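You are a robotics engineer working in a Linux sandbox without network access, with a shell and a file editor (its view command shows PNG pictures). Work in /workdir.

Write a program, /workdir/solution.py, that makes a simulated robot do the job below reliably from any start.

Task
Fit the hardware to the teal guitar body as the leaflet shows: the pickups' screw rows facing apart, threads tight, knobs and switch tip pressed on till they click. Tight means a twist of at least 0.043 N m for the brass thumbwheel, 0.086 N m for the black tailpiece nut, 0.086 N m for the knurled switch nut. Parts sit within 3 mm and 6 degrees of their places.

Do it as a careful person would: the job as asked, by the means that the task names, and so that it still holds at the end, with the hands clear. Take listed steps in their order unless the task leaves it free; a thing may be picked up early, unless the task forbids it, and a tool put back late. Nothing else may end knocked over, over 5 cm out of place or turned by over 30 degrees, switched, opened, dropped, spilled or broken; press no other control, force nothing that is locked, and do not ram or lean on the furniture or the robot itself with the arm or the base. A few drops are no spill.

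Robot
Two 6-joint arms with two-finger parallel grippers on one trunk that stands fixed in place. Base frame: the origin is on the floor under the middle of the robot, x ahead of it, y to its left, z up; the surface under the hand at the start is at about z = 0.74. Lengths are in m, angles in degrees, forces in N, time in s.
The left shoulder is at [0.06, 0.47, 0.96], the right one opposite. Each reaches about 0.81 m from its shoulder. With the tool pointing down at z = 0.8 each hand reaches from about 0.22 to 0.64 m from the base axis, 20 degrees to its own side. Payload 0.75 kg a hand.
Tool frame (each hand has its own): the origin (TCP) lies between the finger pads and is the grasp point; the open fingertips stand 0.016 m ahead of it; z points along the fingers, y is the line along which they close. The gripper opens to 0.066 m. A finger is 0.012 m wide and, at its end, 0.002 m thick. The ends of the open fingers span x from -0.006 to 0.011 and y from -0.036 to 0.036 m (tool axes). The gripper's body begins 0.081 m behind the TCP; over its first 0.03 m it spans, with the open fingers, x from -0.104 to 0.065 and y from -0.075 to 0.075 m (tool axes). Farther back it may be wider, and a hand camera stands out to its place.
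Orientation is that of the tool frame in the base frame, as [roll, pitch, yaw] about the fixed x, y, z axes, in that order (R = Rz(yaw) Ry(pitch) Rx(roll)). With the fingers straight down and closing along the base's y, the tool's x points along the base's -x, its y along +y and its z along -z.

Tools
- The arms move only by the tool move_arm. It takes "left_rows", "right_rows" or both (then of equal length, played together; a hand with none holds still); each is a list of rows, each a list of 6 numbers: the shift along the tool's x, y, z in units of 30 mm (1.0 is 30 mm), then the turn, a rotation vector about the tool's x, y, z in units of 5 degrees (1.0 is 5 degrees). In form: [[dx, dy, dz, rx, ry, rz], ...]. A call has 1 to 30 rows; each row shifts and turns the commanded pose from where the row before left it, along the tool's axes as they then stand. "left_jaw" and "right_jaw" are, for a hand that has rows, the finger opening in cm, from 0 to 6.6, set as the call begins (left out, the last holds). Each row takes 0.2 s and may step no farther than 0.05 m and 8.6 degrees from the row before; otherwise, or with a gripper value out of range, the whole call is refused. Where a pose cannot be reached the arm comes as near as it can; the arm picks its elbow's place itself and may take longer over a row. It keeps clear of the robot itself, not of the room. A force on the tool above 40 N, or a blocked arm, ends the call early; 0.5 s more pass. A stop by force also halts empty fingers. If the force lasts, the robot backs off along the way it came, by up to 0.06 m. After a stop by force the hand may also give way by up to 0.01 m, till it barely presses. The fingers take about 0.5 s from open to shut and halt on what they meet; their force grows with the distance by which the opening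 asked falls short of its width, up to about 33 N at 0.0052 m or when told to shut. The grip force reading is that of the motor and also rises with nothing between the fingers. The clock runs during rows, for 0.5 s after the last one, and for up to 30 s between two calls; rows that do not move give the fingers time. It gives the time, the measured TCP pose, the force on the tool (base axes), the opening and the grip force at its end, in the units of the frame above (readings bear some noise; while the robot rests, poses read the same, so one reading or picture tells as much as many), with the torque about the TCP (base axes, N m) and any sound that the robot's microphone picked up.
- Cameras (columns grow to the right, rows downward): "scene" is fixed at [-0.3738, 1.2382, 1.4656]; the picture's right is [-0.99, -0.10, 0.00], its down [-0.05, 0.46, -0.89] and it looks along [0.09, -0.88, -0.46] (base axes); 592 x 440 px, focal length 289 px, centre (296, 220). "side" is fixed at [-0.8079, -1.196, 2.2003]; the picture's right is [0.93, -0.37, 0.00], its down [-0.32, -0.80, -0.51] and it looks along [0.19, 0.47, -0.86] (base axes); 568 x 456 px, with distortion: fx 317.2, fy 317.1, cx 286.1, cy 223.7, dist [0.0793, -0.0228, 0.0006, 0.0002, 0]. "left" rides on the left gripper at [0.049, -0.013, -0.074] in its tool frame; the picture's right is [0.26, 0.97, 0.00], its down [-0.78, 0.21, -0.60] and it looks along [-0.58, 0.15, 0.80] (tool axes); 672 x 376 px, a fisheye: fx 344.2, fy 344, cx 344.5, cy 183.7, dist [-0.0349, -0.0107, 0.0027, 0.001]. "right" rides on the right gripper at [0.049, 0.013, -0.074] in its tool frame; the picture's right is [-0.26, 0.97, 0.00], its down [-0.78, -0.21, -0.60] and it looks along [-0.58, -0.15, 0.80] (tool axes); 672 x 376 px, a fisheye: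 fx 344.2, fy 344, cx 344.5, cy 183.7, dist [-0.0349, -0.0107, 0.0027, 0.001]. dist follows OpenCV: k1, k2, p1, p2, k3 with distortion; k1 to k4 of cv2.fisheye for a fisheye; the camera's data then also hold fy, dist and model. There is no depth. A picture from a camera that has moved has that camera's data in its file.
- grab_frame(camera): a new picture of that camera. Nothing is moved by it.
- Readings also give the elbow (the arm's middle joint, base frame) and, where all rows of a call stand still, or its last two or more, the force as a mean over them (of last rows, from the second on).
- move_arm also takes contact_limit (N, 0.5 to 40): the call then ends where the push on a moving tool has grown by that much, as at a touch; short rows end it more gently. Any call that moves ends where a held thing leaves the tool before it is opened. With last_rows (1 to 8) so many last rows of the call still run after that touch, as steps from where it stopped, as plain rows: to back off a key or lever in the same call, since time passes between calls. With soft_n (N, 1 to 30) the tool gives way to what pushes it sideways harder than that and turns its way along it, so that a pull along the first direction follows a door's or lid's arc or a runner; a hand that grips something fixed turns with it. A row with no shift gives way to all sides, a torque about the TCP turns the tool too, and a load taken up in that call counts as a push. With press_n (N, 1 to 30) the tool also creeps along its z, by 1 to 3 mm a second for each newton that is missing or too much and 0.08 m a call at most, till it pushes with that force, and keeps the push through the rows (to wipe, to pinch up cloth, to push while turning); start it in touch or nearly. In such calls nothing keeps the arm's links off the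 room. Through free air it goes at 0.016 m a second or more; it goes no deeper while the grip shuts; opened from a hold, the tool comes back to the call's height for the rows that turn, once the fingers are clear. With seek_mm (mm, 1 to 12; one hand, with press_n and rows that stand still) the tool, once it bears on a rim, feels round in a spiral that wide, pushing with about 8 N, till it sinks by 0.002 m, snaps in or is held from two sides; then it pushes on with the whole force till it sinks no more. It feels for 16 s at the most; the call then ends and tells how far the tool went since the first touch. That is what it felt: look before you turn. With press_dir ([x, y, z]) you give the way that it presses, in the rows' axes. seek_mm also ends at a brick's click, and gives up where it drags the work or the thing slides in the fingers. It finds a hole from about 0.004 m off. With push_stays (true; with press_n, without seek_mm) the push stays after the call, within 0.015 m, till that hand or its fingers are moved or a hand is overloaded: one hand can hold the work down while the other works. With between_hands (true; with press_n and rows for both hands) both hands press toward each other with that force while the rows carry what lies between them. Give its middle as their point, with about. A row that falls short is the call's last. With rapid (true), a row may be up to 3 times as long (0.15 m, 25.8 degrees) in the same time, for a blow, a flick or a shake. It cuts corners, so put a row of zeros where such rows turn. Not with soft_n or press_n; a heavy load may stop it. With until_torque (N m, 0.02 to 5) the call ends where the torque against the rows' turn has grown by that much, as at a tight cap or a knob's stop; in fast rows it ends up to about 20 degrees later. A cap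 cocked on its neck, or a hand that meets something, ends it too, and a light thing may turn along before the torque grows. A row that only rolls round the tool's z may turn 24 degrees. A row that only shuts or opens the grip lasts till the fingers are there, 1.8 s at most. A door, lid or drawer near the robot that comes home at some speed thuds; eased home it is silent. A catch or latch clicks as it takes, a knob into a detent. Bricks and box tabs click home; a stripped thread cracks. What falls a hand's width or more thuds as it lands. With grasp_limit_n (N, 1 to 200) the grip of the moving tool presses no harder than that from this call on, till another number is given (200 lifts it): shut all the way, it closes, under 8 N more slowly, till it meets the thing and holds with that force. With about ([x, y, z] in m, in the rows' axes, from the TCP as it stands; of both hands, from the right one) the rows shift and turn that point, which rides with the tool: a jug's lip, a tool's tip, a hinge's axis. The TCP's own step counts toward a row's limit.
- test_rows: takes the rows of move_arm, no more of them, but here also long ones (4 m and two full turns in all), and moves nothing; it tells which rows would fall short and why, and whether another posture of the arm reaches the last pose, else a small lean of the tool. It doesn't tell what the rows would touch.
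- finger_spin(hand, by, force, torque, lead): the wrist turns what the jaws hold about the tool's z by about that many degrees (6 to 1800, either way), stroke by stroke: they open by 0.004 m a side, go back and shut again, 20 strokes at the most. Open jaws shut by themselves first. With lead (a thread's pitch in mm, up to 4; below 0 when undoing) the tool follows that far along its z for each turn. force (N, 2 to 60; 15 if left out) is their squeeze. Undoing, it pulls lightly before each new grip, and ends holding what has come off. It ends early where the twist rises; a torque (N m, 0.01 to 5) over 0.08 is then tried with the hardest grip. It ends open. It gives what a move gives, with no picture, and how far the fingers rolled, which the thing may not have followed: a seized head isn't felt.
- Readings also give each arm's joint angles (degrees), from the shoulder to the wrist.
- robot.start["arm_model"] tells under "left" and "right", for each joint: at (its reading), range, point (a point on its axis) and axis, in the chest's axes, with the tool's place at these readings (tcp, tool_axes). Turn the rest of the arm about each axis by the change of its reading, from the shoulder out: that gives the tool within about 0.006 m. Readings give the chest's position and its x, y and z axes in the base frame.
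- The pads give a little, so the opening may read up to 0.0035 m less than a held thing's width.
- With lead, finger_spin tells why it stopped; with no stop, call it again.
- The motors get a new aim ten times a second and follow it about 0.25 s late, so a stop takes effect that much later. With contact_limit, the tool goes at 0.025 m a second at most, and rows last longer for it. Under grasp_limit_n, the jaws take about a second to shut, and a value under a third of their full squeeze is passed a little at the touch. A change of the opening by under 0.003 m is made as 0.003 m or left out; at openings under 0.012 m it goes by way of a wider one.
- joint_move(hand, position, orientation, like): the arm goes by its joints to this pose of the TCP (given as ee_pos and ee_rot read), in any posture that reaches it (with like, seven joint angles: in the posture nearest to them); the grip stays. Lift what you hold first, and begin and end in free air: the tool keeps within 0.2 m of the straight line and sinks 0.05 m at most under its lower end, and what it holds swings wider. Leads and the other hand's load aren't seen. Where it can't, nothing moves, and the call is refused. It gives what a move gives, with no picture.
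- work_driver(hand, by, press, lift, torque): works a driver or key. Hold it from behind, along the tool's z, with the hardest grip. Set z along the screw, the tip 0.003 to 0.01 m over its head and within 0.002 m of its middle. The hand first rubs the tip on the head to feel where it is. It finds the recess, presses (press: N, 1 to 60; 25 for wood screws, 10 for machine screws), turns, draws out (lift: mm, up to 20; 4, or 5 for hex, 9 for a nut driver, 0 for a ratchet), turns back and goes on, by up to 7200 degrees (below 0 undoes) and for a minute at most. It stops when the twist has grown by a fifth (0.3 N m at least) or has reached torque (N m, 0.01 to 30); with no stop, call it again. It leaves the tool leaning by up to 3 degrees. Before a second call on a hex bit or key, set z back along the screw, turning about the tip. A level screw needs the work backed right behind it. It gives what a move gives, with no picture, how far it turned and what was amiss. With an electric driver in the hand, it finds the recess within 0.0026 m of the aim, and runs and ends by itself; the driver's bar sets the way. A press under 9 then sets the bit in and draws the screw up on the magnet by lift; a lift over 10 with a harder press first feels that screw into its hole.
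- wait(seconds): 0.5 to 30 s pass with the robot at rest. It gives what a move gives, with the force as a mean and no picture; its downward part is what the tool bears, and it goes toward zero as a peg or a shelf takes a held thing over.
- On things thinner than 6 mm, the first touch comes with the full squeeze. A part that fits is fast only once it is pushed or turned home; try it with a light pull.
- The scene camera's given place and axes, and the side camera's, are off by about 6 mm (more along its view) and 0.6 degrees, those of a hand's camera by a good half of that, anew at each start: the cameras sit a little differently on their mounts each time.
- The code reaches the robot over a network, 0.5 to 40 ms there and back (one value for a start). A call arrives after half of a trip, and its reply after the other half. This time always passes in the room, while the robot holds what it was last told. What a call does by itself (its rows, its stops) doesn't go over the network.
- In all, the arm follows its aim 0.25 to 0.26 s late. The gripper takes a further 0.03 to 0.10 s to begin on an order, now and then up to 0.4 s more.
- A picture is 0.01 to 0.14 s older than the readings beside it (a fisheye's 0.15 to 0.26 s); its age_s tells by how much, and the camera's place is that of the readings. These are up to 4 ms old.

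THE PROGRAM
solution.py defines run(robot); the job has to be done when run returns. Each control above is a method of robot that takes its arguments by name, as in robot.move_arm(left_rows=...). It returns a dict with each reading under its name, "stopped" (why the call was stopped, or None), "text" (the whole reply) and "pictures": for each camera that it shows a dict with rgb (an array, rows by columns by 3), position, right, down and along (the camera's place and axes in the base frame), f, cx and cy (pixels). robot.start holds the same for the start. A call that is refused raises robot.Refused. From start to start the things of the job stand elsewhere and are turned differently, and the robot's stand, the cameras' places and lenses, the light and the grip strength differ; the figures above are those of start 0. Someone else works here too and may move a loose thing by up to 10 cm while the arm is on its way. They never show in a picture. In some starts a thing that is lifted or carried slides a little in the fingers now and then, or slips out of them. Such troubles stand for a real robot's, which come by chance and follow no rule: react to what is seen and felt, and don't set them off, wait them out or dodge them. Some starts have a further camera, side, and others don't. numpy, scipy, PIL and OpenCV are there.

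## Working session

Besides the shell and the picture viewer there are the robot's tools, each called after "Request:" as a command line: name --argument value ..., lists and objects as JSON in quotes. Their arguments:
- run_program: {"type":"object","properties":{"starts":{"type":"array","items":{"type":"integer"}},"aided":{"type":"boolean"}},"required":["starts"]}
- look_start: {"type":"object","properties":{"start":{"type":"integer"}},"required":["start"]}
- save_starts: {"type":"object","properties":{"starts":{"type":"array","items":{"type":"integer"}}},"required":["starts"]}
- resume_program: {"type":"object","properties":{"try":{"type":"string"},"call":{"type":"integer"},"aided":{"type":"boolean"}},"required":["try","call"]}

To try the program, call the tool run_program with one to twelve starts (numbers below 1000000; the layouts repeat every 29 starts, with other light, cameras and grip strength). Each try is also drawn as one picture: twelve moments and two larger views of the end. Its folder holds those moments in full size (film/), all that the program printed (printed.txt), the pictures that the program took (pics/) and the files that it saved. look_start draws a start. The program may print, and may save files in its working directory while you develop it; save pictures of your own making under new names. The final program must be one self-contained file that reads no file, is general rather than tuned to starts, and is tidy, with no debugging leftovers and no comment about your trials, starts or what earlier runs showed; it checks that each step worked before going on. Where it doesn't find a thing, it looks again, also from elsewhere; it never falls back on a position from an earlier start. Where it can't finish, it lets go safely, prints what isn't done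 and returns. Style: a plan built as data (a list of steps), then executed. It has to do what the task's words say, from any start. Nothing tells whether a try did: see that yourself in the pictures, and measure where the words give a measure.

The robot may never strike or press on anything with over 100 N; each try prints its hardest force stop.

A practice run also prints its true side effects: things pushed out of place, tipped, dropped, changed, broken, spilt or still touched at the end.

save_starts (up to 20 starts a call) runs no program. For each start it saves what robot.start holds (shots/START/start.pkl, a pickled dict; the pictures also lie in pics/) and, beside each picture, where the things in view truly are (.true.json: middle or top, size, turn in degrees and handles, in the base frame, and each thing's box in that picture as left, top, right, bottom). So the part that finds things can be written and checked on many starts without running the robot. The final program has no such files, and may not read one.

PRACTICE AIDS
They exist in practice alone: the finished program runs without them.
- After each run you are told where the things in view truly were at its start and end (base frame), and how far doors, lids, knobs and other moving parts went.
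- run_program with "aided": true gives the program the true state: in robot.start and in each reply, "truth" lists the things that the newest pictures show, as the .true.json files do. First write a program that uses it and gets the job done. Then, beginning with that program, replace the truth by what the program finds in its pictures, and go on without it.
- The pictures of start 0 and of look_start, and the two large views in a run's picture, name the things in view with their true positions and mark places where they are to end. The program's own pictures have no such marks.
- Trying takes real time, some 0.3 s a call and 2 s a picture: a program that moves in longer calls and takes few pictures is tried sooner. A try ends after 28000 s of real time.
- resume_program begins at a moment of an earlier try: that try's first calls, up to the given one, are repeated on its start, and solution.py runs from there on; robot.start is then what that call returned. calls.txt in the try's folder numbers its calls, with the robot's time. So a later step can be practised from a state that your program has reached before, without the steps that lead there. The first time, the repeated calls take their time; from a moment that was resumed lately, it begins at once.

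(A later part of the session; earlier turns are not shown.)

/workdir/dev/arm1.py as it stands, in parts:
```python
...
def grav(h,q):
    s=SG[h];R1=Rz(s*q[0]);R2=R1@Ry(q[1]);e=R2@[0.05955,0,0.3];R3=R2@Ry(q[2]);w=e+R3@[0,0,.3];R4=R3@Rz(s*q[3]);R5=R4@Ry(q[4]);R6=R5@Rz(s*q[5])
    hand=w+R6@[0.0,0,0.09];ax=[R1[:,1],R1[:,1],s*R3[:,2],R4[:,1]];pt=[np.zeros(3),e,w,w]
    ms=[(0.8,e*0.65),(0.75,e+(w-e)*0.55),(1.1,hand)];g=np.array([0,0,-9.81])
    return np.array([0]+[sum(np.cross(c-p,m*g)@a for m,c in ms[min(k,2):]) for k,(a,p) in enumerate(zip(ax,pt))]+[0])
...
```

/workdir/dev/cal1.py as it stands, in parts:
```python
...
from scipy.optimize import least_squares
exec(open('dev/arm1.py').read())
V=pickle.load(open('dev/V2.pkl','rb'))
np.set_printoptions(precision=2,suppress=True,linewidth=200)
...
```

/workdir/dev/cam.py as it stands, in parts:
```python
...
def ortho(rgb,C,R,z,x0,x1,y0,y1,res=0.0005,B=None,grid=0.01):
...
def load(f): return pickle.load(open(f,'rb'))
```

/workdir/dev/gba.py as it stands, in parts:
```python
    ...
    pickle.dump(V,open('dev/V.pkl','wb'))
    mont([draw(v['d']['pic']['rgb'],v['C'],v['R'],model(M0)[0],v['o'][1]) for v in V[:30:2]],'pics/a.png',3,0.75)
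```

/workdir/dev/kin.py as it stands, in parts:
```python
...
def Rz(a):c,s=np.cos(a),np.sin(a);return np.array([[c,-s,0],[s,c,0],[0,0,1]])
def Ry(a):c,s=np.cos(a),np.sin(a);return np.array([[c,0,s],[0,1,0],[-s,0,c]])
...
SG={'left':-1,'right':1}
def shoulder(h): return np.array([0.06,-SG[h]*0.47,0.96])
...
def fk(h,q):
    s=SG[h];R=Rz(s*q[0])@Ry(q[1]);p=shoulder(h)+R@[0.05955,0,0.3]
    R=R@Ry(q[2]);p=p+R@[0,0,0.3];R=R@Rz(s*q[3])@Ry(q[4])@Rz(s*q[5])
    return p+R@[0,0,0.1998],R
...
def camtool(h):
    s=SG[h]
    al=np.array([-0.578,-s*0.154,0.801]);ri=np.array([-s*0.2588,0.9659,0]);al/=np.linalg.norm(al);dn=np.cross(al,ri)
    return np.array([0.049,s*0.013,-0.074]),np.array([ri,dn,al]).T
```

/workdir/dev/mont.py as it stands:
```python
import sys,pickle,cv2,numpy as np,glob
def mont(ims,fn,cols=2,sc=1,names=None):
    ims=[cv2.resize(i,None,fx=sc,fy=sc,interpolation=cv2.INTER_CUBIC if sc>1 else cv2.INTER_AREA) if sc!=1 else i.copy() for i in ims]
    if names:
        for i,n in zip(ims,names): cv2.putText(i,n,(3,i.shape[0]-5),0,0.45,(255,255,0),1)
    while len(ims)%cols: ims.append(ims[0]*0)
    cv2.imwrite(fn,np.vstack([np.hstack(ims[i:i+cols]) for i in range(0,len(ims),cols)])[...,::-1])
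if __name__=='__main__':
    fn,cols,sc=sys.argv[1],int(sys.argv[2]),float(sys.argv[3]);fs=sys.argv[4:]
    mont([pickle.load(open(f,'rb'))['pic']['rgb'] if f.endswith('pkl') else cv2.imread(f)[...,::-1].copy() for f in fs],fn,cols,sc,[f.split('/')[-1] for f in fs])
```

```bash
cd /workdir; cat > dev/cal2.py <<'E'
from cam import *
from scipy.optimize import least_squares
exec(open('dev/arm1.py').read())
V=pickle.load(open('dev/V2.pkl','rb'))
np.set_printoptions(precision=2,suppress=True,linewidth=220)
FM={(0,'left'):[-0.55,1.53,5.79,-0.59,0.03,0.02],(0,'right'):[-0.38,1.01,-4.52,0.22,0.17,-0.24],(19,'left'):[3.03,-3.34,0.28,-0.18,0.31,0.21],(19,'right'):[-1.74,-0.1,-1.67,0.29,-0.26,-0.18],
(26,'left'):[0.83,-1.28,-2.03,-0.15,-0.22,0.43],(26,'right'):[-3.36,1.99,3.29,-0.06,-0.24,-0.1],(14,'left'):[-1.82,2.09,4.95,-0.34,0.09,0.],(14,'right'):[0.07,-0.61,-3.51,0.05,-0.02,0.02]}
def axes(h,q):
    s=SG[h];R1=Rz(s*q[0]);R2=R1@Ry(q[1]);e=shoulder(h)+R2@[0.05955,0,0.3];R3=R2@Ry(q[2]);w=e+R3@[0,0,.3];R4=R3@Rz(s*q[3]);R5=R4@Ry(q[4])
    return np.array([s*R1[:,2],R1[:,1],R1[:,1],s*R3[:,2],R4[:,1],s*R5[:,2]]),np.array([shoulder(h),shoulder(h),e,w,w,w]),R2,R3
def blocks(v,q):
    h=v['h'];p,R=fk(h,q);c,Rc=camtool(h);x=np.array(FM[v['s'],h]);C=p+R@(c+x[:3]/1000);RC=R@Rot.from_rotvec(np.radians(x[3:])).as_matrix()@Rc
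    A,P,R2,R3=axes(h,q);G=grav(h,q);rot=lambda a,o:np.r_[np.cross(a,C-o)*1000,a*100]*np.pi/180;tr=lambda a:np.r_[a,0,0,0];I=np.eye(3)
    J=np.array([rot(a,o) for a,o in zip(A,P)]);tip=p+R[:,2]*.016
    return C,RC,dict(j=J,wt=[tr(a) for a in I],wz=[tr(I[2])],cr=[rot(a,tip) for a in R.T[:2]],ct=[tr(a) for a in R.T],g=(J*G[:,None])[1:5],g2=(J*G[:,None])[1:3],bl=J*v['d']['dir'][:,None],baser=[rot(a,shoulder(h)) for a in I[:2]],
        len=[tr(R2[:,2]),tr(R3[:,2]),tr(R[:,2])],gain=J*(q-[.7,.5,1.4,0,1.2,0])[:,None],body=[-tr(I[0]),-tr(I[1]),-rot(I[2],v['Bp'])],glob=[tr(a) for a in R.T]+[rot(a,tip) for a in R.T[:2]]+[-tr(I[2])],gg=(J*G[:,None])[1:5],sc=[np.r_[(C-v['Bp']-[0,0,.783])*10,0,0,0]])
SD=dict(j=3,wt=5,wz=3,cr=.15,ct=.3,g=.3,g2=.3,bl=.2,baser=.5,len=2,gain=1,body=3,glob=5,gg=.3,sc=.3)
W=[v for v in V if v['n']>60];S=(0,19,26,14)
for names,gl in ((['j','cr','ct'],[]),(['j','cr','ct'],['gg']),(['j','cr','ct','wt'],[]),(['j','cr','ct','wt'],['gg']),(['j','cr','ct','len'],[]),(['j','cr','ct','g'],[]),(['j','cr','ct','baser'],[]),(['j','cr','ct','gain'],[]),(['j','cr','ct','bl'],[]),(['j','cr','ct','wt','baser'],[]),(['j','cr','ct','wt','len'],[]),(['j','cr','ct','wt','gain'],[]),(['j','cr','ct','gain','g','bl'],[])):
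    idx={};n=0;b=blocks(W[0],W[0]['d']['q'])[2];sd=[]
    for key in [(s,h,k) for s in S for h in SG for k in names]+[(s,'body') for s in S]+[(k,) for k in ['glob','sc']+gl]:
        m=len(b[key[-1]]);idx[key]=slice(n,n+m);n+=m;sd+=[SD[key[-1]]]*m
    x=np.zeros(n);w=np.ones(len(W)*6)
    for it in range(4):
        As=[];bs=[]
        for v in W:
            j=x[idx[v['s'],v['h'],'j']];C,RC,b=blocks(v,v['d']['q']+np.radians(j));T=np.kron(np.eye(2),v['BR'])
            y=np.r_[(v['BR']@v['C']+v['Bp']-C)*1000,Rot.from_matrix(v['BR']@v['R']@RC.T).as_rotvec()*100]+j@b['j'];a=np.zeros((6,n))
            for key in [(v['s'],v['h'],k) for k in names]+[(v['s'],'body')]+[(k,) for k in ['glob','sc']+gl]:a[:,idx[key]]=np.array(b[key[-1]]).T
            L=np.linalg.inv(np.linalg.cholesky(T@v['cov']@T.T+np.diag([.15]*3+[.1]*3)**2));As.append(L@a);bs.append(L@y)
        A=np.vstack(As);b=np.concatenate(bs);x=np.linalg.solve(A.T@(A*w[:,None])+np.diag(1/np.array(sd)**2),A.T@(w*b));r=(A@x-b).reshape(-1,6);w=np.repeat(1/(1+(r**2).mean(1)/4),6)
    print(names,gl,'rms %.2f'%np.sqrt(np.median((r**2).mean(1))),'prior %.0f'%((x/sd)**2).sum(),*[x[idx[k,]] for k in ['glob','sc']+gl])
    if names[3:] in (['wt'],['gain']) and not gl:
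        for s in S:
            for h in SG:print('  ',s,h,*[x[idx[s,h,k]] for k in names],x[idx[s,'body']])
E
time python3 dev/cal2.py
```

```text
['j', 'cr', 'ct'] [] rms 1.13 prior 50 [0.15 0.1  0.47 0.05 0.02 3.61] [-0.15]
['j', 'cr', 'ct'] ['gg'] rms 1.10 prior 52 [0.21 0.08 0.77 0.06 0.02 3.55] [-0.24] [ 0.01 -0.17  0.02  0.23]
['j', 'cr', 'ct', 'wt'] [] rms 1.04 prior 37 [ 0.14  0.1  -0.3   0.05  0.01  4.31] [-0.08]
   0 left [-0.94  0.12 -0.3   1.94  1.72 -1.63] [ 0.1 -0.1] [-0.09 -0.07 -0.  ] [ 1.65 -1.89  0.33] [0.11 1.24 0.27]
   0 right [ 1.13  0.12 -0.24 -2.71 -0.8  -0.15] [-0.14 -0.04] [0.09 0.03 0.01] [-1.97 -1.56 -0.53] [0.11 1.24 0.27]
   19 left [-0.02  0.08 -0.46  0.05  2.15 -4.74] [ 0.11 -0.07] [ 0.04 -0.11  0.04] [ 3.49 -1.07 -1.23] [-1.46  1.39 -0.14]
   19 right [-1.29 -0.16 -0.19  3.55  1.47 -2.75] [-0.16  0.02] [0.08 0.12 0.01] [ 0.57 -2.8  -0.67] [-1.46  1.39 -0.14]
   26 left [ 0.61 -0.02 -0.   -1.61 -3.69 -0.68] [0.25 0.07] [-0.02 -0.11 -0.01] [-7.91 -3.17  0.32] [ 4.64  0.23 -0.2 ]
   26 right [ 0.83 -0.02 -0.18 -3.75 -1.44  0.09] [-0.17  0.01] [ 0.04  0.14 -0.04] [-4.98  2.52 -2.85] [ 4.64  0.23 -0.2 ]
   14 left [ 0.19 -0.28  0.47 -1.73  1.31 -0.95] [0.19 0.07] [ 0.02 -0.03 -0.01] [ 2.52 -4.15 -0.77] [-0.36  1.65  0.65]
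   14 right [ 0.6  -0.06  0.19 -1.39 -0.86 -2.01] [-0.19  0.05] [-0.16  0.04 -0.  ] [-1.51 -0.44  1.1 ] [-0.36  1.65  0.65]
['j', 'cr', 'ct', 'wt'] ['gg'] rms 1.02 prior 38 [ 0.19  0.09 -0.19  0.06  0.01  4.55] [-0.16] [ 0.01 -0.13  0.08  0.11]
['j', 'cr', 'ct', 'len'] [] rms 1.11 prior 57 [ 0.22  0.09 -0.8   0.05  0.01  4.53] [-0.26]
['j', 'cr', 'ct', 'g'] [] rms 1.04 prior 54 [0.2  0.09 0.98 0.06 0.02 3.3 ] [-0.22]
['j', 'cr', 'ct', 'baser'] [] rms 1.08 prior 54 [0.13 0.1  0.51 0.05 0.01 3.71] [-0.15]
['j', 'cr', 'ct', 'gain'] [] rms 1.05 prior 55 [0.21 0.09 0.54 0.05 0.01 3.01] [-0.23]
   0 left [-1.12  0.25 -0.56  1.94  1.84 -1.63] [ 0.1  -0.11] [-0.08 -0.08 -0.02] [-0.07  0.14  0.18 -0.07  0.09 -0.03] [0.41 3.69 0.44]
   0 right [ 1.28  0.05  0.06 -2.71 -1.07 -0.15] [-0.15 -0.04] [0.08 0.05 0.01] [ 0.1  -0.    0.02  0.05  0.39 -0.07] [0.41 3.69 0.44]
   19 left [-0.27  0.31 -0.56  0.04  2.09 -4.79] [ 0.11 -0.08] [ 0.1  -0.12  0.02] [-0.01  0.07  0.14 -0.02 -0.01 -0.03] [-2.42  3.87  0.06]
   19 right [-1.33 -0.21  0.04  3.54  1.29 -2.98] [-0.16 -0.  ] [0.13 0.09 0.07] [ 0.04  0.19  0.2  -0.09  0.36 -0.  ] [-2.42  3.87  0.06]
   26 left [ 1.02  0.55 -1.03 -1.6  -3.32 -0.61] [0.25 0.08] [-0.01 -0.14 -0.07] [-0.45 -0.04  0.23  0.05 -0.03 -0.08] [13.   -1.77 -0.54]
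   26 right [ 0.67  0.78 -0.92 -3.75 -1.34  0.23] [-0.16  0.01] [-0.01  0.17  0.12] [-0.05 -0.17  0.16  0.06 -0.07 -0.04] [13.   -1.77 -0.54]
   14 left [ 0.12  0.2  -0.15 -1.73  1.42 -0.89] [0.19 0.08] [-0.   -0.05 -0.03] [-0.16 -0.02  0.2   0.01 -0.09 -0.06] [-0.59  4.67  0.79]
   14 right [ 0.86  0.03 -0.14 -1.38 -0.62 -1.87] [-0.18  0.06] [-0.21  0.07 -0.09] [ 0.08  0.22  0.25 -0.18  0.14 -0.02] [-0.59  4.67  0.79]
['j', 'cr', 'ct', 'bl'] [] rms 1.02 prior 51 [0.12 0.12 0.36 0.05 0.01 3.78] [-0.08]
['j', 'cr', 'ct', 'wt', 'baser'] [] rms 1.00 prior 40 [ 0.13  0.1  -0.44  0.05  0.    4.47] [-0.08]
['j', 'cr', 'ct', 'wt', 'len'] [] rms 1.00 prior 38 [ 0.13  0.09 -0.32  0.05  0.01  3.79] [-0.05]
['j', 'cr', 'ct', 'wt', 'gain'] [] rms 0.99 prior 40 [0.15 0.09 0.21 0.05 0.01 3.39] [-0.09]
['j', 'cr', 'ct', 'gain', 'g', 'bl'] [] rms 0.89 prior 66 [0.19 0.07 0.67 0.06 0.01 2.91] [-0.2]
real	0m9.702s
user	0m14.729s
sys	0m0.215s
```

```bash
cd /workdir; python3 - <<'E'
import sys;sys.path.insert(0,'dev')
from cam import *
import gba
V=pickle.load(open('dev/V2.pkl','rb'))
# mosaic of the top face; each pixel from the views that look most steeply at it
x0,x1,y0,y1,res=-.23,.23,-.18,.18,.0003
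u,w=np.meshgrid(np.arange(x0,x1,res),np.arange(y1,y0,-res));acc=0;ws=0
for v in V:
    if v['s'] not in(0,) or v['n']<60:continue
    im=ortho(v['d']['pic']['rgb'],v['C'],v['R'],.783,x0,x1,y0,y1,res,grid=0).astype(np.float32)
    m=ortho((~v['mask']).astype(np.float32),v['C'],v['R'],.783,x0,x1,y0,y1,res,grid=0)>.99
    d=np.hypot(u-v['C'][0],w-v['C'][1]);wt=m*np.exp(-d/.006)+1e-300;acc=acc+im*wt[...,None];ws=ws+wt
im=(acc/ws[...,None]).astype(np.uint8)
for k in range(-22,23,2):
    a=int((k*.01-x0)/res);cv2.line(im,(a,0),(a,12),(255,0,0));cv2.putText(im,str(k*10),(a-12,24),0,.4,(255,0,0))
    a=int((y1-k*.01)/res);cv2.line(im,(0,a),(12,a),(255,0,0));cv2.putText(im,str(k*10),(14,a+4),0,.4,(255,0,0))
cv2.imwrite('pics/a.png',im[...,::-1])
E
```

```text
(no output)
```

View /workdir/pics/a.png

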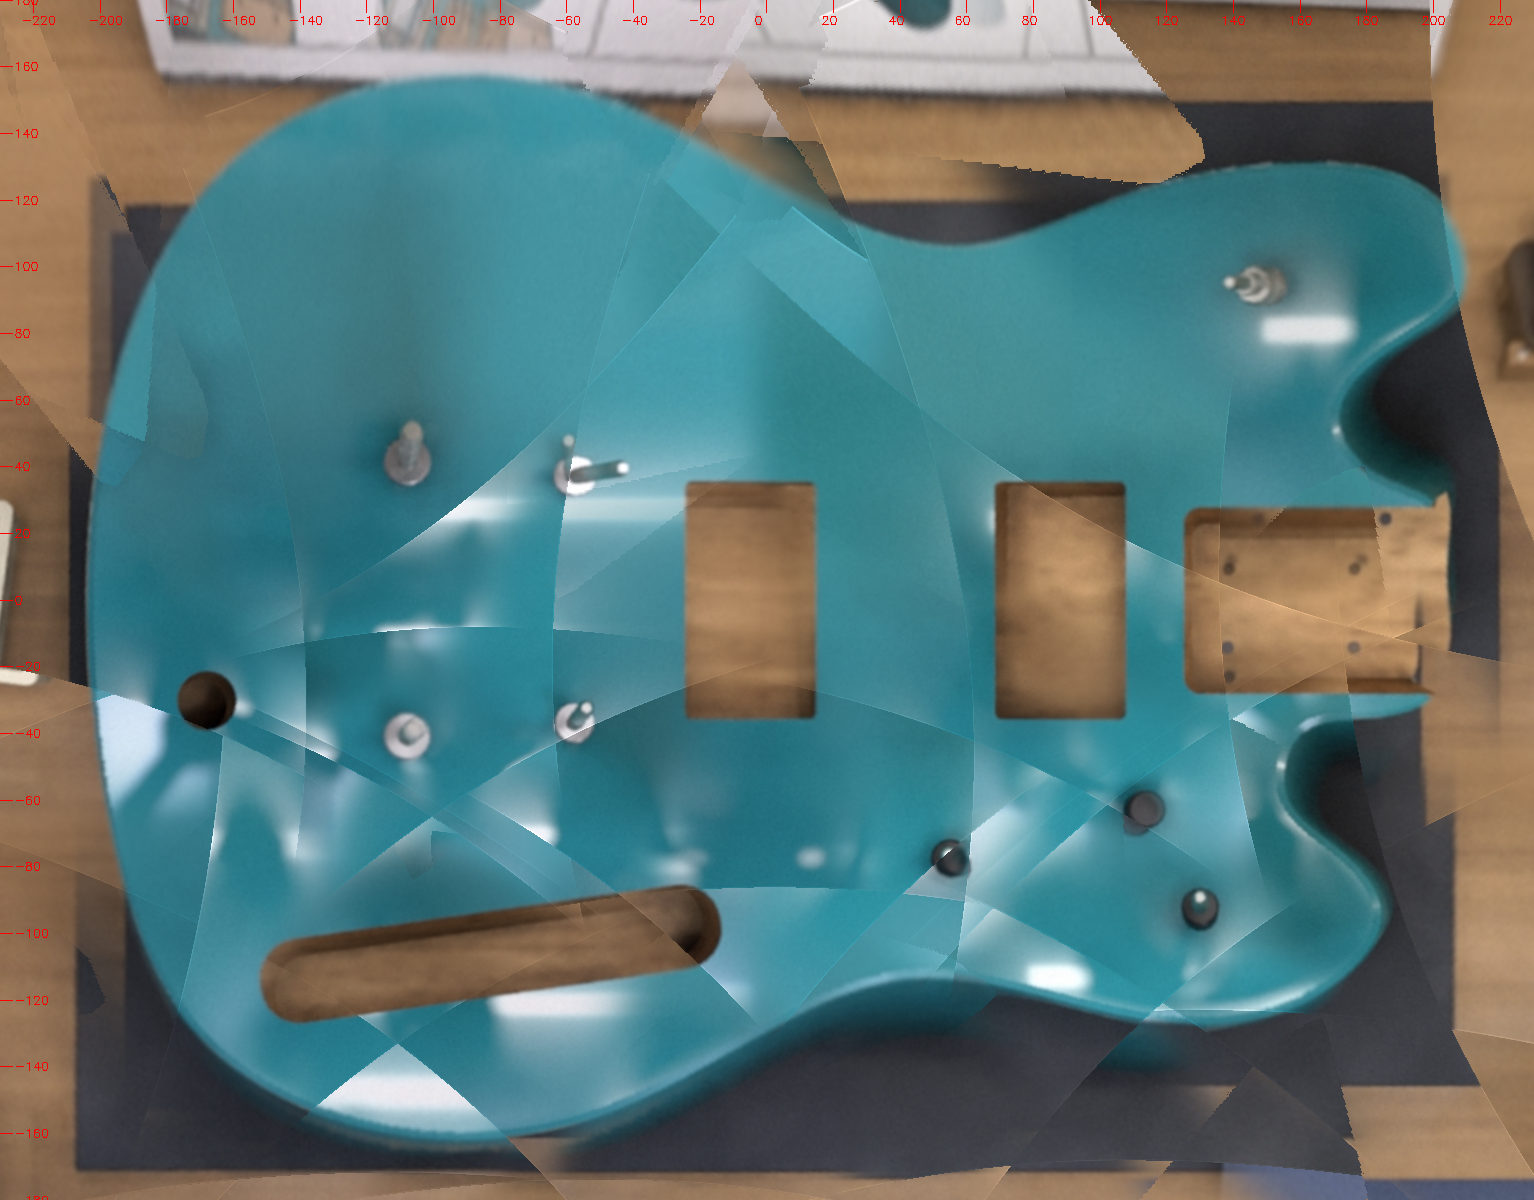

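```bash
mkdir -p /workdir/dev/src; cd /workdir/dev/src; cat > a_geom.py <<'E'
"""Fits the hardware to the teal guitar body in the order of the leaflet.

Lengths are in millimetres, angles in degrees, poses are 4x4 matrices.
"""
import itertools
from dataclasses import dataclass, field

import cv2
import numpy as np
from scipy import ndimage
from scipy.optimize import least_squares
from scipy.spatial.transform import Rotation

TABLE = 740.0
UP = np.array([0.0, 0.0, 1.0])


class Trouble(Exception):
    """A step did not work out."""


# ---------------------------------------------------------------- poses

def pose(point=(0, 0, 0), axes=np.eye(3)):
    result = np.eye(4)
    result[:3, :3], result[:3, 3] = axes, point
    return result


def shift(x=0.0, y=0.0, z=0.0):
    return pose((x, y, z))


def turn(x=0.0, y=0.0, z=0.0):
    return pose(axes=cv2.Rodrigues(np.radians(np.array([x, y, z], float)))[0])


def nudge(six):
    return shift(*six[:3]) @ turn(*six[3:])


def inverse(a):
    return pose(-a[:3, :3].T @ a[:3, 3], a[:3, :3].T)


def offset(a, b):
    """Shift and rotation vector that lead from a to b, in the axes of a."""
    step = inverse(a) @ b
    return np.r_[step[:3, 3], Rotation.from_matrix(step[:3, :3]).as_rotvec(degrees=True)]


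def apply(a, points):
    return np.asarray(points, float) @ a[:3, :3].T + a[:3, 3]


def unit(v):
    return v / (np.linalg.norm(v, axis=-1, keepdims=True) + 1e-12)


def bearing(v):
    return np.degrees(np.arctan2(v[1], v[0]))


def wrap(angle, period=360.0):
    return (angle + period / 2) % period - period / 2


def apart(a, b):
    """Horizontal distance between two poses."""
    return np.hypot(*(a[:2, 3] - b[:2, 3]))


def tilt(a):
    return np.degrees(np.arccos(np.clip(a[2, 2], -1, 1)))


def raised(a, height):
    return shift(z=height) @ a


def tool_pose(point, heading, lean=0.0, toward=None):
    """Fingers down, camera looking along heading, the tips swung by lean toward a bearing."""
    toward = heading if toward is None else toward
    return shift(*point) @ turn(z=toward) @ turn(y=-lean) @ turn(z=heading - toward) @ turn(y=180)


E
cat > b_arm.py <<'E'
# ---------------------------------------------------------------- arms

JOINT_RANGE = np.array([[-175, 175], [-104, 70], [2, 178], [-175, 175], [-105, 126], [-175, 175]])
UPPER_ARM, FOREARM, HAND = np.array([59.55, 0.0, 300.0]), 300.0, 199.8
REACH = 596.0
FINGERTIP = 16.0
OPEN = 66.0
CRUISE = 885.0


class Arm:
    """One arm: its kinematics, its calibration and its soft, sticky joints."""

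    def __init__(self, robot, name):
        self.robot, self.name = robot, name
        self.side = -1 if name == "left" else 1
        self.shoulder = np.array([60.0, -470.0 * self.side, 960.0])
        self.zero = np.zeros(6)
        self.base = np.zeros(3)
        along = unit(np.array([-0.578, -0.154 * self.side, 0.801]))
        right = unit(np.array([-0.2588 * self.side, 0.9659, 0.0]))
        down = unit(np.cross(along, right))
        self.mount = pose((49, 13 * self.side, -74), np.c_[np.cross(down, along), down, along])
        self.read(robot.start)
        self.aim = self.joints - self.slack(self.joints)[0]
        self.sense = np.zeros(6)

    def links(self, q):
        upper = shift(*self.shoulder) @ turn(z=self.side * q[0]) @ turn(y=q[1])
        fore = upper @ shift(*UPPER_ARM) @ turn(y=q[2])
        wrist = fore @ shift(z=FOREARM) @ turn(z=self.side * q[3])
        return upper, fore, wrist, wrist @ turn(y=q[4]) @ turn(z=self.side * q[5]) @ shift(z=HAND)

    def forward(self, q):
        return self.links(q)[3]

    def backward(self, tool):
        """Joint angles for a pose, and the distance from shoulder to wrist that it needs."""
        wrist = tool[:3, 3] - HAND * tool[:3, 2] - self.shoulder
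        span, upper = np.linalg.norm(wrist), np.linalg.norm(UPPER_ARM)
        bend = np.arccos(np.clip((span ** 2 - upper ** 2 - FOREARM ** 2) / (2 * upper * FOREARM), -1, 0.9995))
        rise = np.arctan2(np.hypot(*wrist[:2]), wrist[2])
        rise -= np.arctan2(FOREARM * np.sin(bend), upper + FOREARM * np.cos(bend))
        kink = np.arctan2(UPPER_ARM[0], UPPER_ARM[2])
        rest = turn(y=-np.degrees(rise + bend)) @ turn(z=-bearing(wrist)) @ tool
        return np.array([self.side * bearing(wrist), np.degrees(rise - kink), np.degrees(bend + kink),
                         self.side * bearing(rest[:2, 2]), tilt(rest),
                         self.side * bearing(rest[2, :2] * [-1, 1])]), span

    def solve(self, tool):
        """Motor angles that truly put the tool at a pose."""
        q, span = self.backward(shift(*-self.base) @ tool)
        return q - self.zero, span

    def reaches(self, tool, spare=0.0):
        q, span = self.solve(tool)
        return span < REACH - spare and q[4] > 15 and np.all((q > JOINT_RANGE[:, 0] + 5) & (q < JOINT_RANGE[:, 1] - 5))

    def correct(self, joints, reading):
        return shift(*self.base) @ self.forward(joints + self.zero) @ inverse(self.forward(joints)) @ reading

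    def read(self, reply):
        self.reply = reply
        axes = Rotation.from_euler("xyz", reply[self.name + "_ee_rot"], degrees=True).as_matrix()
        self.reading = pose(np.array(reply[self.name + "_ee_pos"]) * 1000, axes)
        self.joints = np.delete(np.array(reply[self.name + "_joint angles"], float), 2)
        finer = self.backward(self.reading)[0]
        if abs(finer - self.joints).max() < 0.25:
            self.joints = (finer + self.joints) / 2
        self.gap = reply[self.name + "_finger_gap"] * 1000
        return reply

    @property
    def tool(self):
        return self.correct(self.joints, self.reading)

    def slack(self, q):
        """How far each joint sags under the arm's weight, and how far it sticks."""
        upper, fore, wrist, tool = self.links(q)
        masses = [(0.8, apply(upper, UPPER_ARM * 0.65)), (0.75, apply(fore, [0, 0, 165])), (1.1, apply(tool, [0, 0, -110]))]
        load = np.zeros(6)
        for joint, link, axis in ((1, upper, upper[:3, 1]), (2, fore, fore[:3, 1]), (3, wrist, self.side * wrist[:3, 2]),
                                  (4, wrist, wrist[:3, 1])):
            lever = sum(mass * (centre - link[:3, 3]) for mass, centre in masses[min(joint - 1, 2):])
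            load[joint] = 0.00981 * (axis[1] * lever[0] - axis[0] * lever[1])
        return load * [0, 0.16, 0.085, 0.4, 0.2, 0], [0.15, 0.48, 0.43, 0.15, 0.19, 0.16] + abs(load) * [0, 0.072, 0, 0, 0, 0]

    def send(self, aims, jaw=None, **options):
        """Plays a list of joint aims; returns the reason if the robot stopped early."""
        rows, last = [], self.aim
        for aim in aims:
            step = offset(self.forward(last), self.forward(aim))
            count = int(max(np.linalg.norm(step[:3]) / 46, np.linalg.norm(step[3:]) / 8.2)) + 1
            poses = [self.forward(q) for q in np.linspace(last, aim, count + 1)]
            rows += [(offset(a, b) / [30, 30, 30, 5, 5, 5]).tolist() for a, b in zip(poses, poses[1:])]
            last = aim
        if jaw is not None:
            options[self.name + "_jaw"] = float(np.clip(jaw, 0, OPEN)) / 10
        self.aim = last
        for first in range(0, len(rows), 30):
            if self.read(self.robot.move_arm(**{self.name + "_rows": rows[first:first + 30]}, **options))["stopped"]:
                self.aim = self.joints - self.slack(self.joints)[0]
                return self.reply["stopped"]
        return None

    def follow(self, path, jaw=None, free=True, rest=0, **options):
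        """Leads the joints along a list of motor angles, making up for sag and stiction."""
        start = last = self.joints
        aims = [self.aim]
        for q in path:
            sag, stick = self.slack(q)
            moving = abs(q - last) > 0.03
            self.sense = np.where(moving, np.sign(q - last), self.sense)
            aim = np.where(moving, q - sag + self.sense * stick, np.clip(aims[-1], q - sag - stick, q - sag + stick))
            aim[2] = max(aim[2], 13.0)
            aims.append(aim)
            last = q
        stopped = self.send(aims[1:] + aims[-1:] * rest, jaw, **options)
        if free and not stopped:
            sag, stick = self.slack(self.joints)
            slid = (self.joints - start) * self.sense > 0.3
            self.aim = np.where(slid, (self.aim + self.joints - sag + self.sense * stick) / 2, self.aim)
            self.aim = self.joints - sag + np.clip(self.aim - self.joints + sag, -1.3 * stick - 0.25, 1.3 * stick + 0.25)
        return stopped

    def line(self, start, goal, step):
        """Motor angles along a straight line of the tool's point."""
        first, last = self.solve(start)[0], self.solve(goal)[0]
        way = goal[:3, 3] - start[:3, 3]
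        count = int(max(np.linalg.norm(way) / step, abs(last - first)[3:].sum() / 7.5)) + 1
        return [self.solve(pose(start[:3, 3] + way * share, self.forward(first + (last - first) * share + self.zero)[:3, :3]))[0]
                for share in np.linspace(0, 1, count + 1)[1:]]

    def move(self, *goals, step=20.0, **options):
        poses = [self.tool, *goals]
        return self.follow([q for a, b in zip(poses, poses[1:]) for q in self.line(a, b, step)], **options)

    def above(self, tool, height):
        """The pose at another height, leaning more if the wrist could not get there."""
        tool = raised(tool, height - tool[2, 3])
        toward = bearing(tool[:3, 3] - self.shoulder)
        for _ in range(40):
            if self.solve(tool)[1] < REACH:
                break
            swing = turn(z=toward) @ turn(y=-1) @ turn(z=-toward)
            tool = pose(tool[:3, 3], (swing @ tool)[:3, :3])
        return tool

    def travel(self, goal, **options):
        """Up, across and down to a pose."""
        here = self.tool
        via = [self.above(a, CRUISE) for a in (here, goal) if a[2, 3] < CRUISE - 5]
        if self.move(*via, goal, step=35.0, **options):
            raise Trouble(f"the {self.name} arm met something on its way")

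    def park(self):
        spot = tool_pose((330, -420 * self.side, 930), 0)
        if apart(self.tool, spot) > 15:
            self.travel(spot)

    def set_jaw(self, gap, rows=3, **options):
        self.send([self.aim] * rows, gap, **options)


E
cat > c_vision.py <<'E'
# ---------------------------------------------------------------- pictures

def finger_edges(gap):
    """The three straight edges of each fingertip that stand against the background."""
    lines = []
    for side in (-1, 1):
        mirror = np.array([1, side, 1])
        for start, way, first, last in (((8.3, 0.05, 16.0), (-1, -0.01, -0.04), 1.5, 8.5),
                                        ((-1.35, -0.05, 15.6), (-0.37, 0.10, -1), 2, 30),
                                        ((8.3, 1.94, 16.0), (0.21, 0.43, -1), 1.5, 22)):
            points = (start + np.outer(np.linspace(first, last, 14), way) + [0, gap / 2, 0]) * mirror
            sense = side * (1 if way[0] > 0 else -1)
            lines.append(np.c_[points, np.tile(way * mirror * sense, (14, 1))])
    return np.vstack(lines)


def finger_solids(gap):
    tip = [(8.3, 0, 16), (8.3, 2, 16), (-1.4, 0, 16), (-23, 6, -44), (-23, 30, -44), (21, 0, -44), (21, 28, -44)]
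    root = [(14, 0, -16), (18, 17, -16), (26, 0, -26), (30, 26, -24), (30, 40, -50), (30, 0, -50), (-26, 6, -52), (-26, 50, -52)]
    return [(np.array(solid) + [0, gap / 2, 0]) * [1, side, 1] for solid in (tip, root) for side in (-1, 1)]


def outline_of(corners, eye, spacing):
    """Points and directions along the silhouette of a convex solid seen from eye."""
    ahead = unit(corners.mean(0) - eye)
    across = unit(np.cross(ahead, np.eye(3)[abs(ahead).argmin()]))
    rays = corners - eye
    flat = rays @ np.c_[across, np.cross(ahead, across)] / np.maximum(rays @ ahead, 1e-3)[:, None]
    order = cv2.convexHull((flat * 1000).astype(np.float32), returnPoints=False)[:, 0]
    order = np.r_[order, order[0]]
    lengths = np.r_[0, np.cumsum(np.linalg.norm(np.diff(flat[order], axis=0), axis=1) + 1e-9)]
    count = int(np.clip(lengths[-1] / spacing, 12, 400))
    along = (np.arange(count) + 0.5) / count * lengths[-1]
    piece = np.searchsorted(lengths, along) - 1
    first, way = corners[order[piece]], np.diff(corners[order], axis=0)[piece]
    share = (along - lengths[piece]) / np.diff(lengths)[piece]
    return np.c_[first + way * share[:, None], unit(way)]


class Picture:
    """A frame of a hand camera, with the pose of the hand that took it."""

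    def __init__(self, arm, frame):
        self.arm, self.joints, self.reading, self.gap = arm, arm.joints, arm.reading, arm.gap
        self.focal = np.array([frame["f"], frame["fy"]])
        self.centre = np.array([frame["cx"], frame["cy"]])
        self.distortion = np.r_[frame["dist"][::-1], 1.0]
        self.rgb = cv2.GaussianBlur(np.asarray(frame["rgb"], np.float32), (0, 0), 0.6)
        self.layers = {}
        self.place()

    def place(self):
        """Takes over the arm's present calibration."""
        self.tool = self.arm.correct(self.joints, self.reading)
        self.camera = self.tool @ self.arm.mount
        rows, columns = np.indices(self.rgb.shape[:2])
        self.hidden = (np.hypot(columns - self.centre[0], rows - self.centre[1]) > 345).astype(np.uint8)
        for solid in finger_solids(self.gap):
            self.cover(self.hidden, apply(self.tool, solid), 2)

    def project(self, points):
        local = (points - self.camera[:3, 3]) @ self.camera[:3, :3]
        radius = np.hypot(local[..., 0], local[..., 1]) + 1e-9
        angle = np.minimum(np.arctan2(radius, local[..., 2]), 1.5)
        scale = angle * np.polyval(self.distortion, angle ** 2) / radius
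        return self.centre + self.focal * local[..., :2] * scale[..., None]

    def cover(self, mask, corners, margin):
        """Paints the silhouette of a convex solid into a mask."""
        polygon = self.project(outline_of(corners, self.camera[:3, 3], 0.012)[:, :3])
        polygon = [np.round(polygon * 8).astype(np.int32)]
        cv2.fillPoly(mask, polygon, 1, shift=3)
        if margin:
            cv2.polylines(mask, polygon, True, 1, 2 * margin, shift=3)

    def layer(self, name):
        if name not in self.layers:
            self.layers[name] = LOOKS[name](self).astype(np.float32)
        return self.layers[name]


def sample(image, pixels, outside=0.0):
    pixels = np.asarray(pixels, np.float32)
    return cv2.remap(image, pixels[..., 0], pixels[..., 1], cv2.INTER_LINEAR, borderValue=outside)


def ramp(value, low, high):
    return np.clip((value - low) / (high - low), 0, 1)


LOOKS = {
    "finger": lambda picture: -np.log(picture.rgb.max(2) + 20) / 1.2,
    "bare": lambda picture: (picture.rgb @ [1, -0.5, -0.5]) / 70,
}


def find_edges(picture, look, edges, span, hidden):
    """Looks across model edges (world points and directions) for the step from the material to its surroundings.

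    Returns which were in view, how clear each step is, its distance in pixels and the pixels per millimetre of each point.
    """
    points = edges[:, :3]
    pixels = picture.project(points)
    slope = (picture.project(points[:, None] + 0.05 * np.eye(3)) - pixels[:, None]) / 0.05
    way = unit(np.einsum("ni,nij->nj", edges[:, 3:], slope))
    normal = np.c_[way[:, 1], -way[:, 0]]
    steps = np.arange(-span - 3, span + 3.01, 0.5)
    grid = pixels[:, None] + steps[:, None] * normal[:, None]
    covered = sample(hidden, grid, 1) > 0
    fall = -ndimage.gaussian_filter1d(sample(picture.layer(look), grid), 2.0, axis=1, order=1) * 6.5
    fall[ndimage.maximum_filter1d(covered, 7, axis=1)] = 0
    score = np.minimum(fall, 0.7 + 0.1 * fall) * np.exp(-0.5 * (steps / (span + 1)) ** 2)
    best, each = score[:, 6:-6].argmax(1) + 6, np.arange(len(points))
    clarity = fall[each, best]
    change = ndimage.gaussian_filter1d(sample(picture.rgb, grid), 1.2, axis=1, order=1)
    change = np.einsum("nkc,nc->nk", change, change[each, best])
    for _ in range(3):
        best = best + np.argmax([change[each, best + k] for k in (-1, 0, 1)], axis=0) - 1
    before, peak, after = (change[each, best + k] for k in (-1, 0, 1))
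    distance = steps[best] + np.clip(0.25 * (before - after) / np.minimum(before - 2 * peak + after, -1e-9), -0.5, 0.5)
    visible = ~covered[:, len(steps) // 2 - 3:len(steps) // 2 + 4].any(1)
    return visible, clarity, distance, np.einsum("nij,nj->ni", slope, normal)


@dataclass
class Fit:
    pose: np.ndarray
    seen: int
    matched: int
    weight: np.ndarray

    @property
    def quality(self):
        return self.matched / max(self.seen, 12)


def fit(views, edges_of, guess, doubt, spans=(8, 5, 3, 2, 2), axes=None):
    """Moves a model until its edges lie on those in the pictures.

    views pairs pictures with their masks of hidden pixels; doubt is the prior spread along and about the given axes.
    """
    anchor = guess if axes is None else pose(guess[:3, 3], axes[:3, :3])
    prior, moved, result = np.diag(1 / np.square(doubt)), np.zeros(6), Fit(guess, 0, 0, np.zeros((6, 6)))
    for span in spans:
        frame, rows, gaps, seen = anchor @ nudge(moved), [np.zeros((0, 6))], [np.zeros(0)], 0
        for picture, hidden in views:
            for look, edges in edges_of(result.pose, picture):
                if len(edges):
                    visible, clarity, distance, pull = find_edges(picture, look, edges, span, hidden)
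                    good = visible & (clarity > 0.2)
                    pull, lever = pull[good] @ frame[:3, :3], apply(inverse(frame), edges[good, :3])
                    rows.append(np.c_[pull, np.radians(np.cross(lever, pull))])
                    gaps.append(distance[good])
                    seen += visible.sum()
        rows, gaps, step = np.vstack(rows), np.concatenate(gaps), np.zeros(6)
        for scale in np.geomspace(span / 1.5, max(span / 8, 0.4), 6):
            trust = 1 / (1 + ((rows @ step - gaps) / scale) ** 2) / max(scale, 0.7) ** 2
            weight = rows.T @ (rows * trust[:, None])
            step = np.linalg.solve(weight + prior, rows.T @ (trust * gaps) - prior @ moved)
        moved = offset(anchor, frame @ nudge(step))
        matched = int((abs(rows @ step - gaps) < 1.0).sum())
        result = Fit(anchor @ nudge(moved) @ inverse(anchor) @ guess, int(seen), matched, weight)
    return result


def carried(where, edges):
    return np.c_[apply(where, edges[:, :3]), edges[:, 3:] @ where[:3, :3].T]


def measure_mount(arm, pictures):
    """Finds how the camera sits on the hand from where the fingers appear."""
    for picture in pictures:
        picture.place()
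    found = []
    for picture in pictures:
        clear = np.zeros_like(picture.hidden)
        edges = finger_edges(picture.gap)
        found.append(fit([(picture, clear)], lambda where, _: [("finger", carried(where, edges))], picture.tool,
                         (3, 3, 3, 0.3, 0.3, 0.3), (26, 22, 14, 8, 5, 3, 2)))
    good = [offset(picture.tool, f.pose) for picture, f in zip(pictures, found) if f.quality > 0.6]
    if good:
        arm.mount = inverse(nudge(np.median(good, axis=0))) @ arm.mount
    return len(good)


E
cat > d_body.py <<'E'
# ---------------------------------------------------------------- the guitar body
# Its frame lies in the top face, x toward the neck, y toward the switch.

TOP = TABLE + 47
BODY_OUTLINE = np.array([
    (-204, 0), (-203, -30), (-198, -62), (-188, -98), (-172, -127), (-150, -147), (-120, -160), (-88, -163), (-55, -157),
    (-25, -143), (0, -130), (25, -118), (52, -113), (80, -118), (110, -126), (135, -127), (160, -122), (178, -110),
    (186, -95), (184, -84), (173, -73), (159, -63), (154, -52), (158, -41), (170, -35), (190, -34), (202, -29), (205, 0),
    (204, 29), (188, 35), (175, 44), (171, 54), (178, 67), (193, 78), (205, 87), (209, 100), (202, 117), (185, 128),
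    (160, 131), (135, 128), (110, 121), (82, 111), (55, 106), (28, 111), (0, 125), (-28, 140), (-58, 153), (-88, 158),
    (-118, 154), (-145, 143), (-168, 123), (-185, 97), (-196, 65), (-202, 35)], float)


def rounded(length, width, radius, pieces=6):
    """Corners of a rectangle with rounded corners, counter-clockwise."""
    corners = []
    for quarter, signs in enumerate(((1, 1), (-1, 1), (-1, -1), (1, -1))):
        angles = np.radians(np.linspace(0, 90, pieces + 1) + 90 * quarter)
        corners.append((np.array([length, width]) / 2 - radius) * signs + radius * np.c_[np.cos(angles), np.sin(angles)])
    return np.vstack(corners)


def disc(diameter):
    angles = np.radians(np.arange(0, 360, 10))
    return diameter / 2 * np.c_[np.cos(angles), np.sin(angles)]


def rim(polygon, z=0.0, spacing=2.5, hole=False):
    """Edge points and directions around a flat polygon whose material lies inside, or outside for a hole."""
    loop = np.vstack([polygon, polygon[:1]])[::1 if hole else -1]
    lengths = np.r_[0, np.cumsum(np.linalg.norm(np.diff(loop, axis=0), axis=1) + 1e-9)]
    along = np.linspace(0, lengths[-1], max(10, int(lengths[-1] / spacing)), endpoint=False)
    behind, ahead = (np.c_[np.interp(along + d, lengths, loop[:, 0], period=lengths[-1]),
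                           np.interp(along + d, lengths, loop[:, 1], period=lengths[-1]), np.full(len(along), z)] for d in (-0.2, 0.2))
    return np.c_[(behind + ahead) / 2, unit(ahead - behind)]


CAVITIES = (shift(-5, 0), shift(88, 0))
POSTS = (shift(-58, 37), shift(-58, -37))
STUDS = (shift(-108, 41), shift(-108, -41))
JACK_HOLE = shift(-168.1, -30)
SLOT = shift(-83.1, -106.05) @ turn(z=8)
SWITCH = shift(150, 95)
POCKET = rim(rounded(100, 55.9, 5.6) + [175.05, 0], spacing=4)
LANDMARKS = [
    *(carried(at, rim(rounded(39.3, 71.3, 2.8), spacing=4)) for at in CAVITIES),
    *(carried(at, rim(disc(12.2), 1.0)) for at in POSTS),
    *(carried(at, rim(disc(14.1), 1.1)) for at in STUDS),
    carried(JACK_HOLE, rim(disc(17.5))),
    carried(SLOT, rim(rounded(139.8, 25.5, 12.75), spacing=4)),
    POCKET[POCKET[:, 0] < 190],
]


def plan_view(picture, image, frame, half, pitch, outside=0.0):
    """The picture laid flat on the xy plane of a frame."""
    x, y = np.meshgrid(*(np.arange(-h, h + 0.1, pitch) for h in half))
    points = apply(frame, np.stack([x, y, 0 * x], -1))
    return sample(image, picture.project(points), outside), np.linalg.norm(points - picture.camera[:3, 3], axis=-1)


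def match_body(picture, guess, slide, turns, heights=(0,)):
    """Rough pose of the body: slides a drawing of its top face over the teal in the picture."""
    pitch, half = 3.0, np.array([225, 180])
    drawing = np.zeros((2 * half[::-1] / pitch + 1).astype(int), np.float32)
    for polygon, value in [(BODY_OUTLINE, 1)] + [(mark[:, :2], 0) for mark in LANDMARKS]:
        cv2.fillPoly(drawing, [np.round((polygon + half) / pitch * 8).astype(np.int32)], value, shift=3)
    drawing = cv2.GaussianBlur(drawing, (0, 0), 0.8) - cv2.GaussianBlur(drawing, (0, 0), 5)
    teal = -np.clip(picture.layer("bare") * 3 + 0.5, -1, 1) * (1 - picture.hidden)
    best = (-np.inf, guess)
    for angle, height in itertools.product(turns, heights):
        frame = guess @ turn(z=angle) @ shift(z=height)
        flat, distance = plan_view(picture, teal, frame, half + slide, pitch)
        flat *= np.minimum(200 / distance, 1.5) ** 2
        _, score, _, cell = cv2.minMaxLoc(cv2.matchTemplate(flat, drawing, cv2.TM_CCORR))
        if score > best[0]:
            best = (score, frame @ shift(*(np.array(cell) * pitch - slide)))
    return best[1]


def body_edges(where, picture):
    edges = carried(where, np.vstack(LANDMARKS))
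    return [("bare", edges[np.linalg.norm(edges[:, :3] - picture.camera[:3, 3], axis=1) < 320])]


def calibrate(sightings, body):
    """Joint offsets of the arms and the body's pose, from where each picture shows the body."""
    arms = list(dict.fromkeys(picture.arm for picture, _, _ in sightings))
    doubt = np.tile([0.8, 0.3, 0.3, 2.5, 2.5, 2.5, 1.5, 1.5, 1.5], len(arms))

    def misfit(x):
        for arm, values in zip(arms, x[3:].reshape(-1, 9)):
            arm.zero, arm.base = values[:6].copy(), values[6:].copy()
        where = shift(x[0], x[1], TOP) @ turn(z=x[2])
        errors = [root @ offset(picture.arm.correct(picture.joints, picture.reading) @ picture.arm.mount @ seen, where)
                  for picture, seen, root in sightings]
        return np.r_[np.concatenate(errors), x[3:] / doubt]

    start = np.r_[body[:2, 3], bearing(body[:2, 0]), np.concatenate([np.r_[arm.zero, arm.base] for arm in arms])]
    x = least_squares(misfit, start, loss="soft_l1", f_scale=2.0, max_nfev=15).x
    errors = misfit(x)[:6 * len(sightings)].reshape(-1, 6)
    return shift(x[0], x[1], TOP) @ turn(z=x[2]), np.sqrt((errors ** 2).mean(1))


def sight_body(picture, guess):
    """The body's pose in the camera's frame, with the weights that go with it; None if it is not clear."""
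    found = fit([(picture, picture.hidden)], body_edges, guess, (12, 12, 12, 4, 4, 4), (14, 10, 6, 4, 3, 2))
    if found.matched < 50 or found.quality < 0.6:
        return None
    relative = inverse(picture.camera) @ found.pose
    hand = inverse(found.pose) @ picture.tool
    jitter = np.eye(6)
    jitter[:3, 3:] = np.radians(np.cross(hand[:3, 3], np.eye(3))).T
    spread = np.linalg.inv(found.weight + 1e-3 * np.eye(6)) + jitter @ np.diag([0.15] * 3 + [0.06] * 3) ** 2 @ jitter.T
    return picture, relative, np.linalg.inv(np.linalg.cholesky(spread))


E
cd /workdir; cat > dev/lib.py <<'E'
import glob,pickle,sys
sys.path.insert(0,'/workdir/dev')
from mont import mont
exec(compile(''.join(open(f).read() for f in sorted(glob.glob('/workdir/dev/src/*.py'))),'/workdir/solution.py','exec'))
np.set_printoptions(precision=2,suppress=True,linewidth=200)
def load(f): return pickle.load(open(f,'rb'))
class Fake:
    def __init__(s,start): s.start=start
def dots(pic,edges,sc=1,im=None,col=(255,0,0),hid=False):
    if im is None:
        im=np.clip(pic.rgb,0,255).astype(np.uint8)
        if hid: im[pic.hidden>0,2]=140
        if sc!=1: im=cv2.resize(im,None,fx=sc,fy=sc,interpolation=cv2.INTER_CUBIC)
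    for p in pic.project(edges[:,:3]):
        if np.all(abs(p)<2000):cv2.circle(im,tuple(np.round(((p+.5)*sc-.5)*16).astype(int)),8,col,-1,cv2.LINE_AA,4)
    return im
E
cat > dev/t1.py <<'E'
from lib import *
import time
ims=[]
for s in (0,19,26,14):
    S=[];body=shift(450,0,TOP)@turn(z=-90);rest=[]
    for h in ('left','right'):
        ds=[load(f) for f in sorted(glob.glob(f'runs/007_start{s}/{h}*g.pkl'))];arm=Arm(Fake(ds[0]['read']),h);P=[]
        for d in ds: arm.read(d['read']);P.append(Picture(arm,d['pic']))
        m0=arm.mount;t=time.time();n=measure_mount(arm,P[:3]);print(s,h,n,arm.mount[:3,3]-m0[:3,3],time.time()-t)
        for i,p in enumerate(P):
            if i not in (0,2,3,4,7,10,13): rest.append(p);continue
            p.place();t=time.time()
            g=match_body(p,body,150,range(-24,25,3),(-12,0,12)) if not S else match_body(p,body,36,range(-6,7,3),(-10,0,10))
            o=sight_body(p,g);t1=time.time()
            if o: S.append(o);body,e=calibrate(S,body)
            if not o or i==13:print(i,o is not None,offset(body,g),'%.2f %.2f'%(t1-t,time.time()-t1),e.max())
    print(body[:2,3],bearing(body[:2,0]),e)
    E=[]
    for p in rest:
        p.place();f=fit([(p,p.hidden)],body_edges,body,(3,3,3,1,1,1));X=p.tool[:3,3]*[1,1,0]+[0,0,TOP];E.append(apply(f.pose@inverse(body),X)-X)
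    print(np.std(E,0),np.mean(E,0),np.abs(E).max(0))
    ims.append(dots(p,carried(body,np.vstack(LANDMARKS)),hid=True))
for f in ('left003','left005','right005','right006'):
    d=load(f'runs/008_start0/{f}f.pkl');arm=Arm(Fake(d['read']),d['hand']);p=Picture(arm,d['pic']);measure_mount(arm,[Picture(arm,load(f'runs/008_start0/{d["hand"]}001f.pkl')['pic']) for arm.gap in (66,)]);p.place();ims.append(dots(p,carried(p.tool,finger_edges(p.gap)),hid=True))
mont(ims,'pics/a.png',2)
E
python3 dev/t1.py
```

```text
0 left 3 [-0.17  2.27  5.73] 0.08611416816711426
10 False [0. 0. 0. 0. 0. 0.] 0.10 0.00 1.3411195505832882
13 True [ 0.55 -2.57  0.    0.    0.    0.07] 0.11 0.21 1.3951490158041755
0 right 3 [-0.01  0.83 -4.37] 0.07874011993408203
10 False [0. 0. 0. 0. 0. 0.] 0.07 0.00 1.5574253970568728
13 True [  3.03 -18.87  10.     0.     0.    -0.12] 0.07 0.43 1.5097152964891987
[446.96  32.1 ] -89.53309387324612 [1.11 1.34 1.33 1.41 0.79 1.06 1.51 0.96 0.99 0.84 1.27 1.48]
[0.42 0.65 0.56] [ 0.01 -0.08  0.04] [1.11 2.09 1.03]
19 left 3 [ 3.48 -3.13  0.45] 0.07218623161315918
10 False [0. 3. 0. 0. 0. 0.] 0.07 0.00 1.3987688373317562
13 True [-0.09  0.06  0.    0.    0.    0.08] 0.07 0.19 1.3084526256699203
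19 right 3 [-1.73 -0.35 -1.76] 0.07631039619445801
10 False [0. 0. 0. 0. 0. 0.] 0.09 0.00 1.4477824848036014
13 True [ -0.18 -18.34  10.     0.     0.    -0.05] 0.07 0.40 1.3010596701735415
[494.07 -18.43] -89.88801039181593 [1.26 1.3  1.2  0.58 0.94 0.68 1.29 0.68 1.04 0.63 0.85 0.93]
[0.33 0.28 0.23] [-0.02 -0.01  0.17] [0.72 0.66 0.56]
26 left 3 [ 0.78 -1.35 -1.99] 0.1088707447052002
13 True [ 50.04 -50.42   0.     0.     0.    -7.5 ] 0.08 0.33 2.9207952754174693
26 right 3 [-3.35  1.99  3.28] 0.07279753684997559
10 False [ 3.47 -8.83  0.    0.    0.    3.  ] 0.07 0.00 2.874523017515361
13 True [  2.95 -21.63  10.     0.     0.    -0.11] 0.07 0.36 2.862896304641522
[458.16 126.18] -90.5019254133356 [2.07 2.86 1.88 2.09 1.3  1.48 1.88 0.99 1.01 1.36 1.65 0.98 1.58]
[0.29 0.59 0.69] [ 0.06 -0.12 -0.24] [0.68 1.44 1.67]
14 left 3 [-1.53  2.61  4.98] 0.1252448558807373
10 False [0. 0. 0. 0. 0. 0.] 0.11 0.00 1.5622437487143648
13 True [-0.3  -0.03  0.    0.    0.   -0.06] 0.13 0.24 1.8683684498369697
14 right 3 [ 0.21 -0.79 -3.43] 0.12135100364685059
10 False [0. 0. 0. 0. 0. 0.] 0.08 0.00 1.8921668133276903
13 True [-0.21 -3.86  0.    0.    0.   -3.12] 0.08 0.44 1.8975275545880586
[425.76  53.23] -97.01681673081006 [1.68 0.78 1.9  0.96 1.06 0.8  1.02 1.02 0.9  0.84 0.93 1.02]
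[0.45 0.38 0.41] [-0.15 -0.16  0.12] [1.07 1.02 0.88]
```

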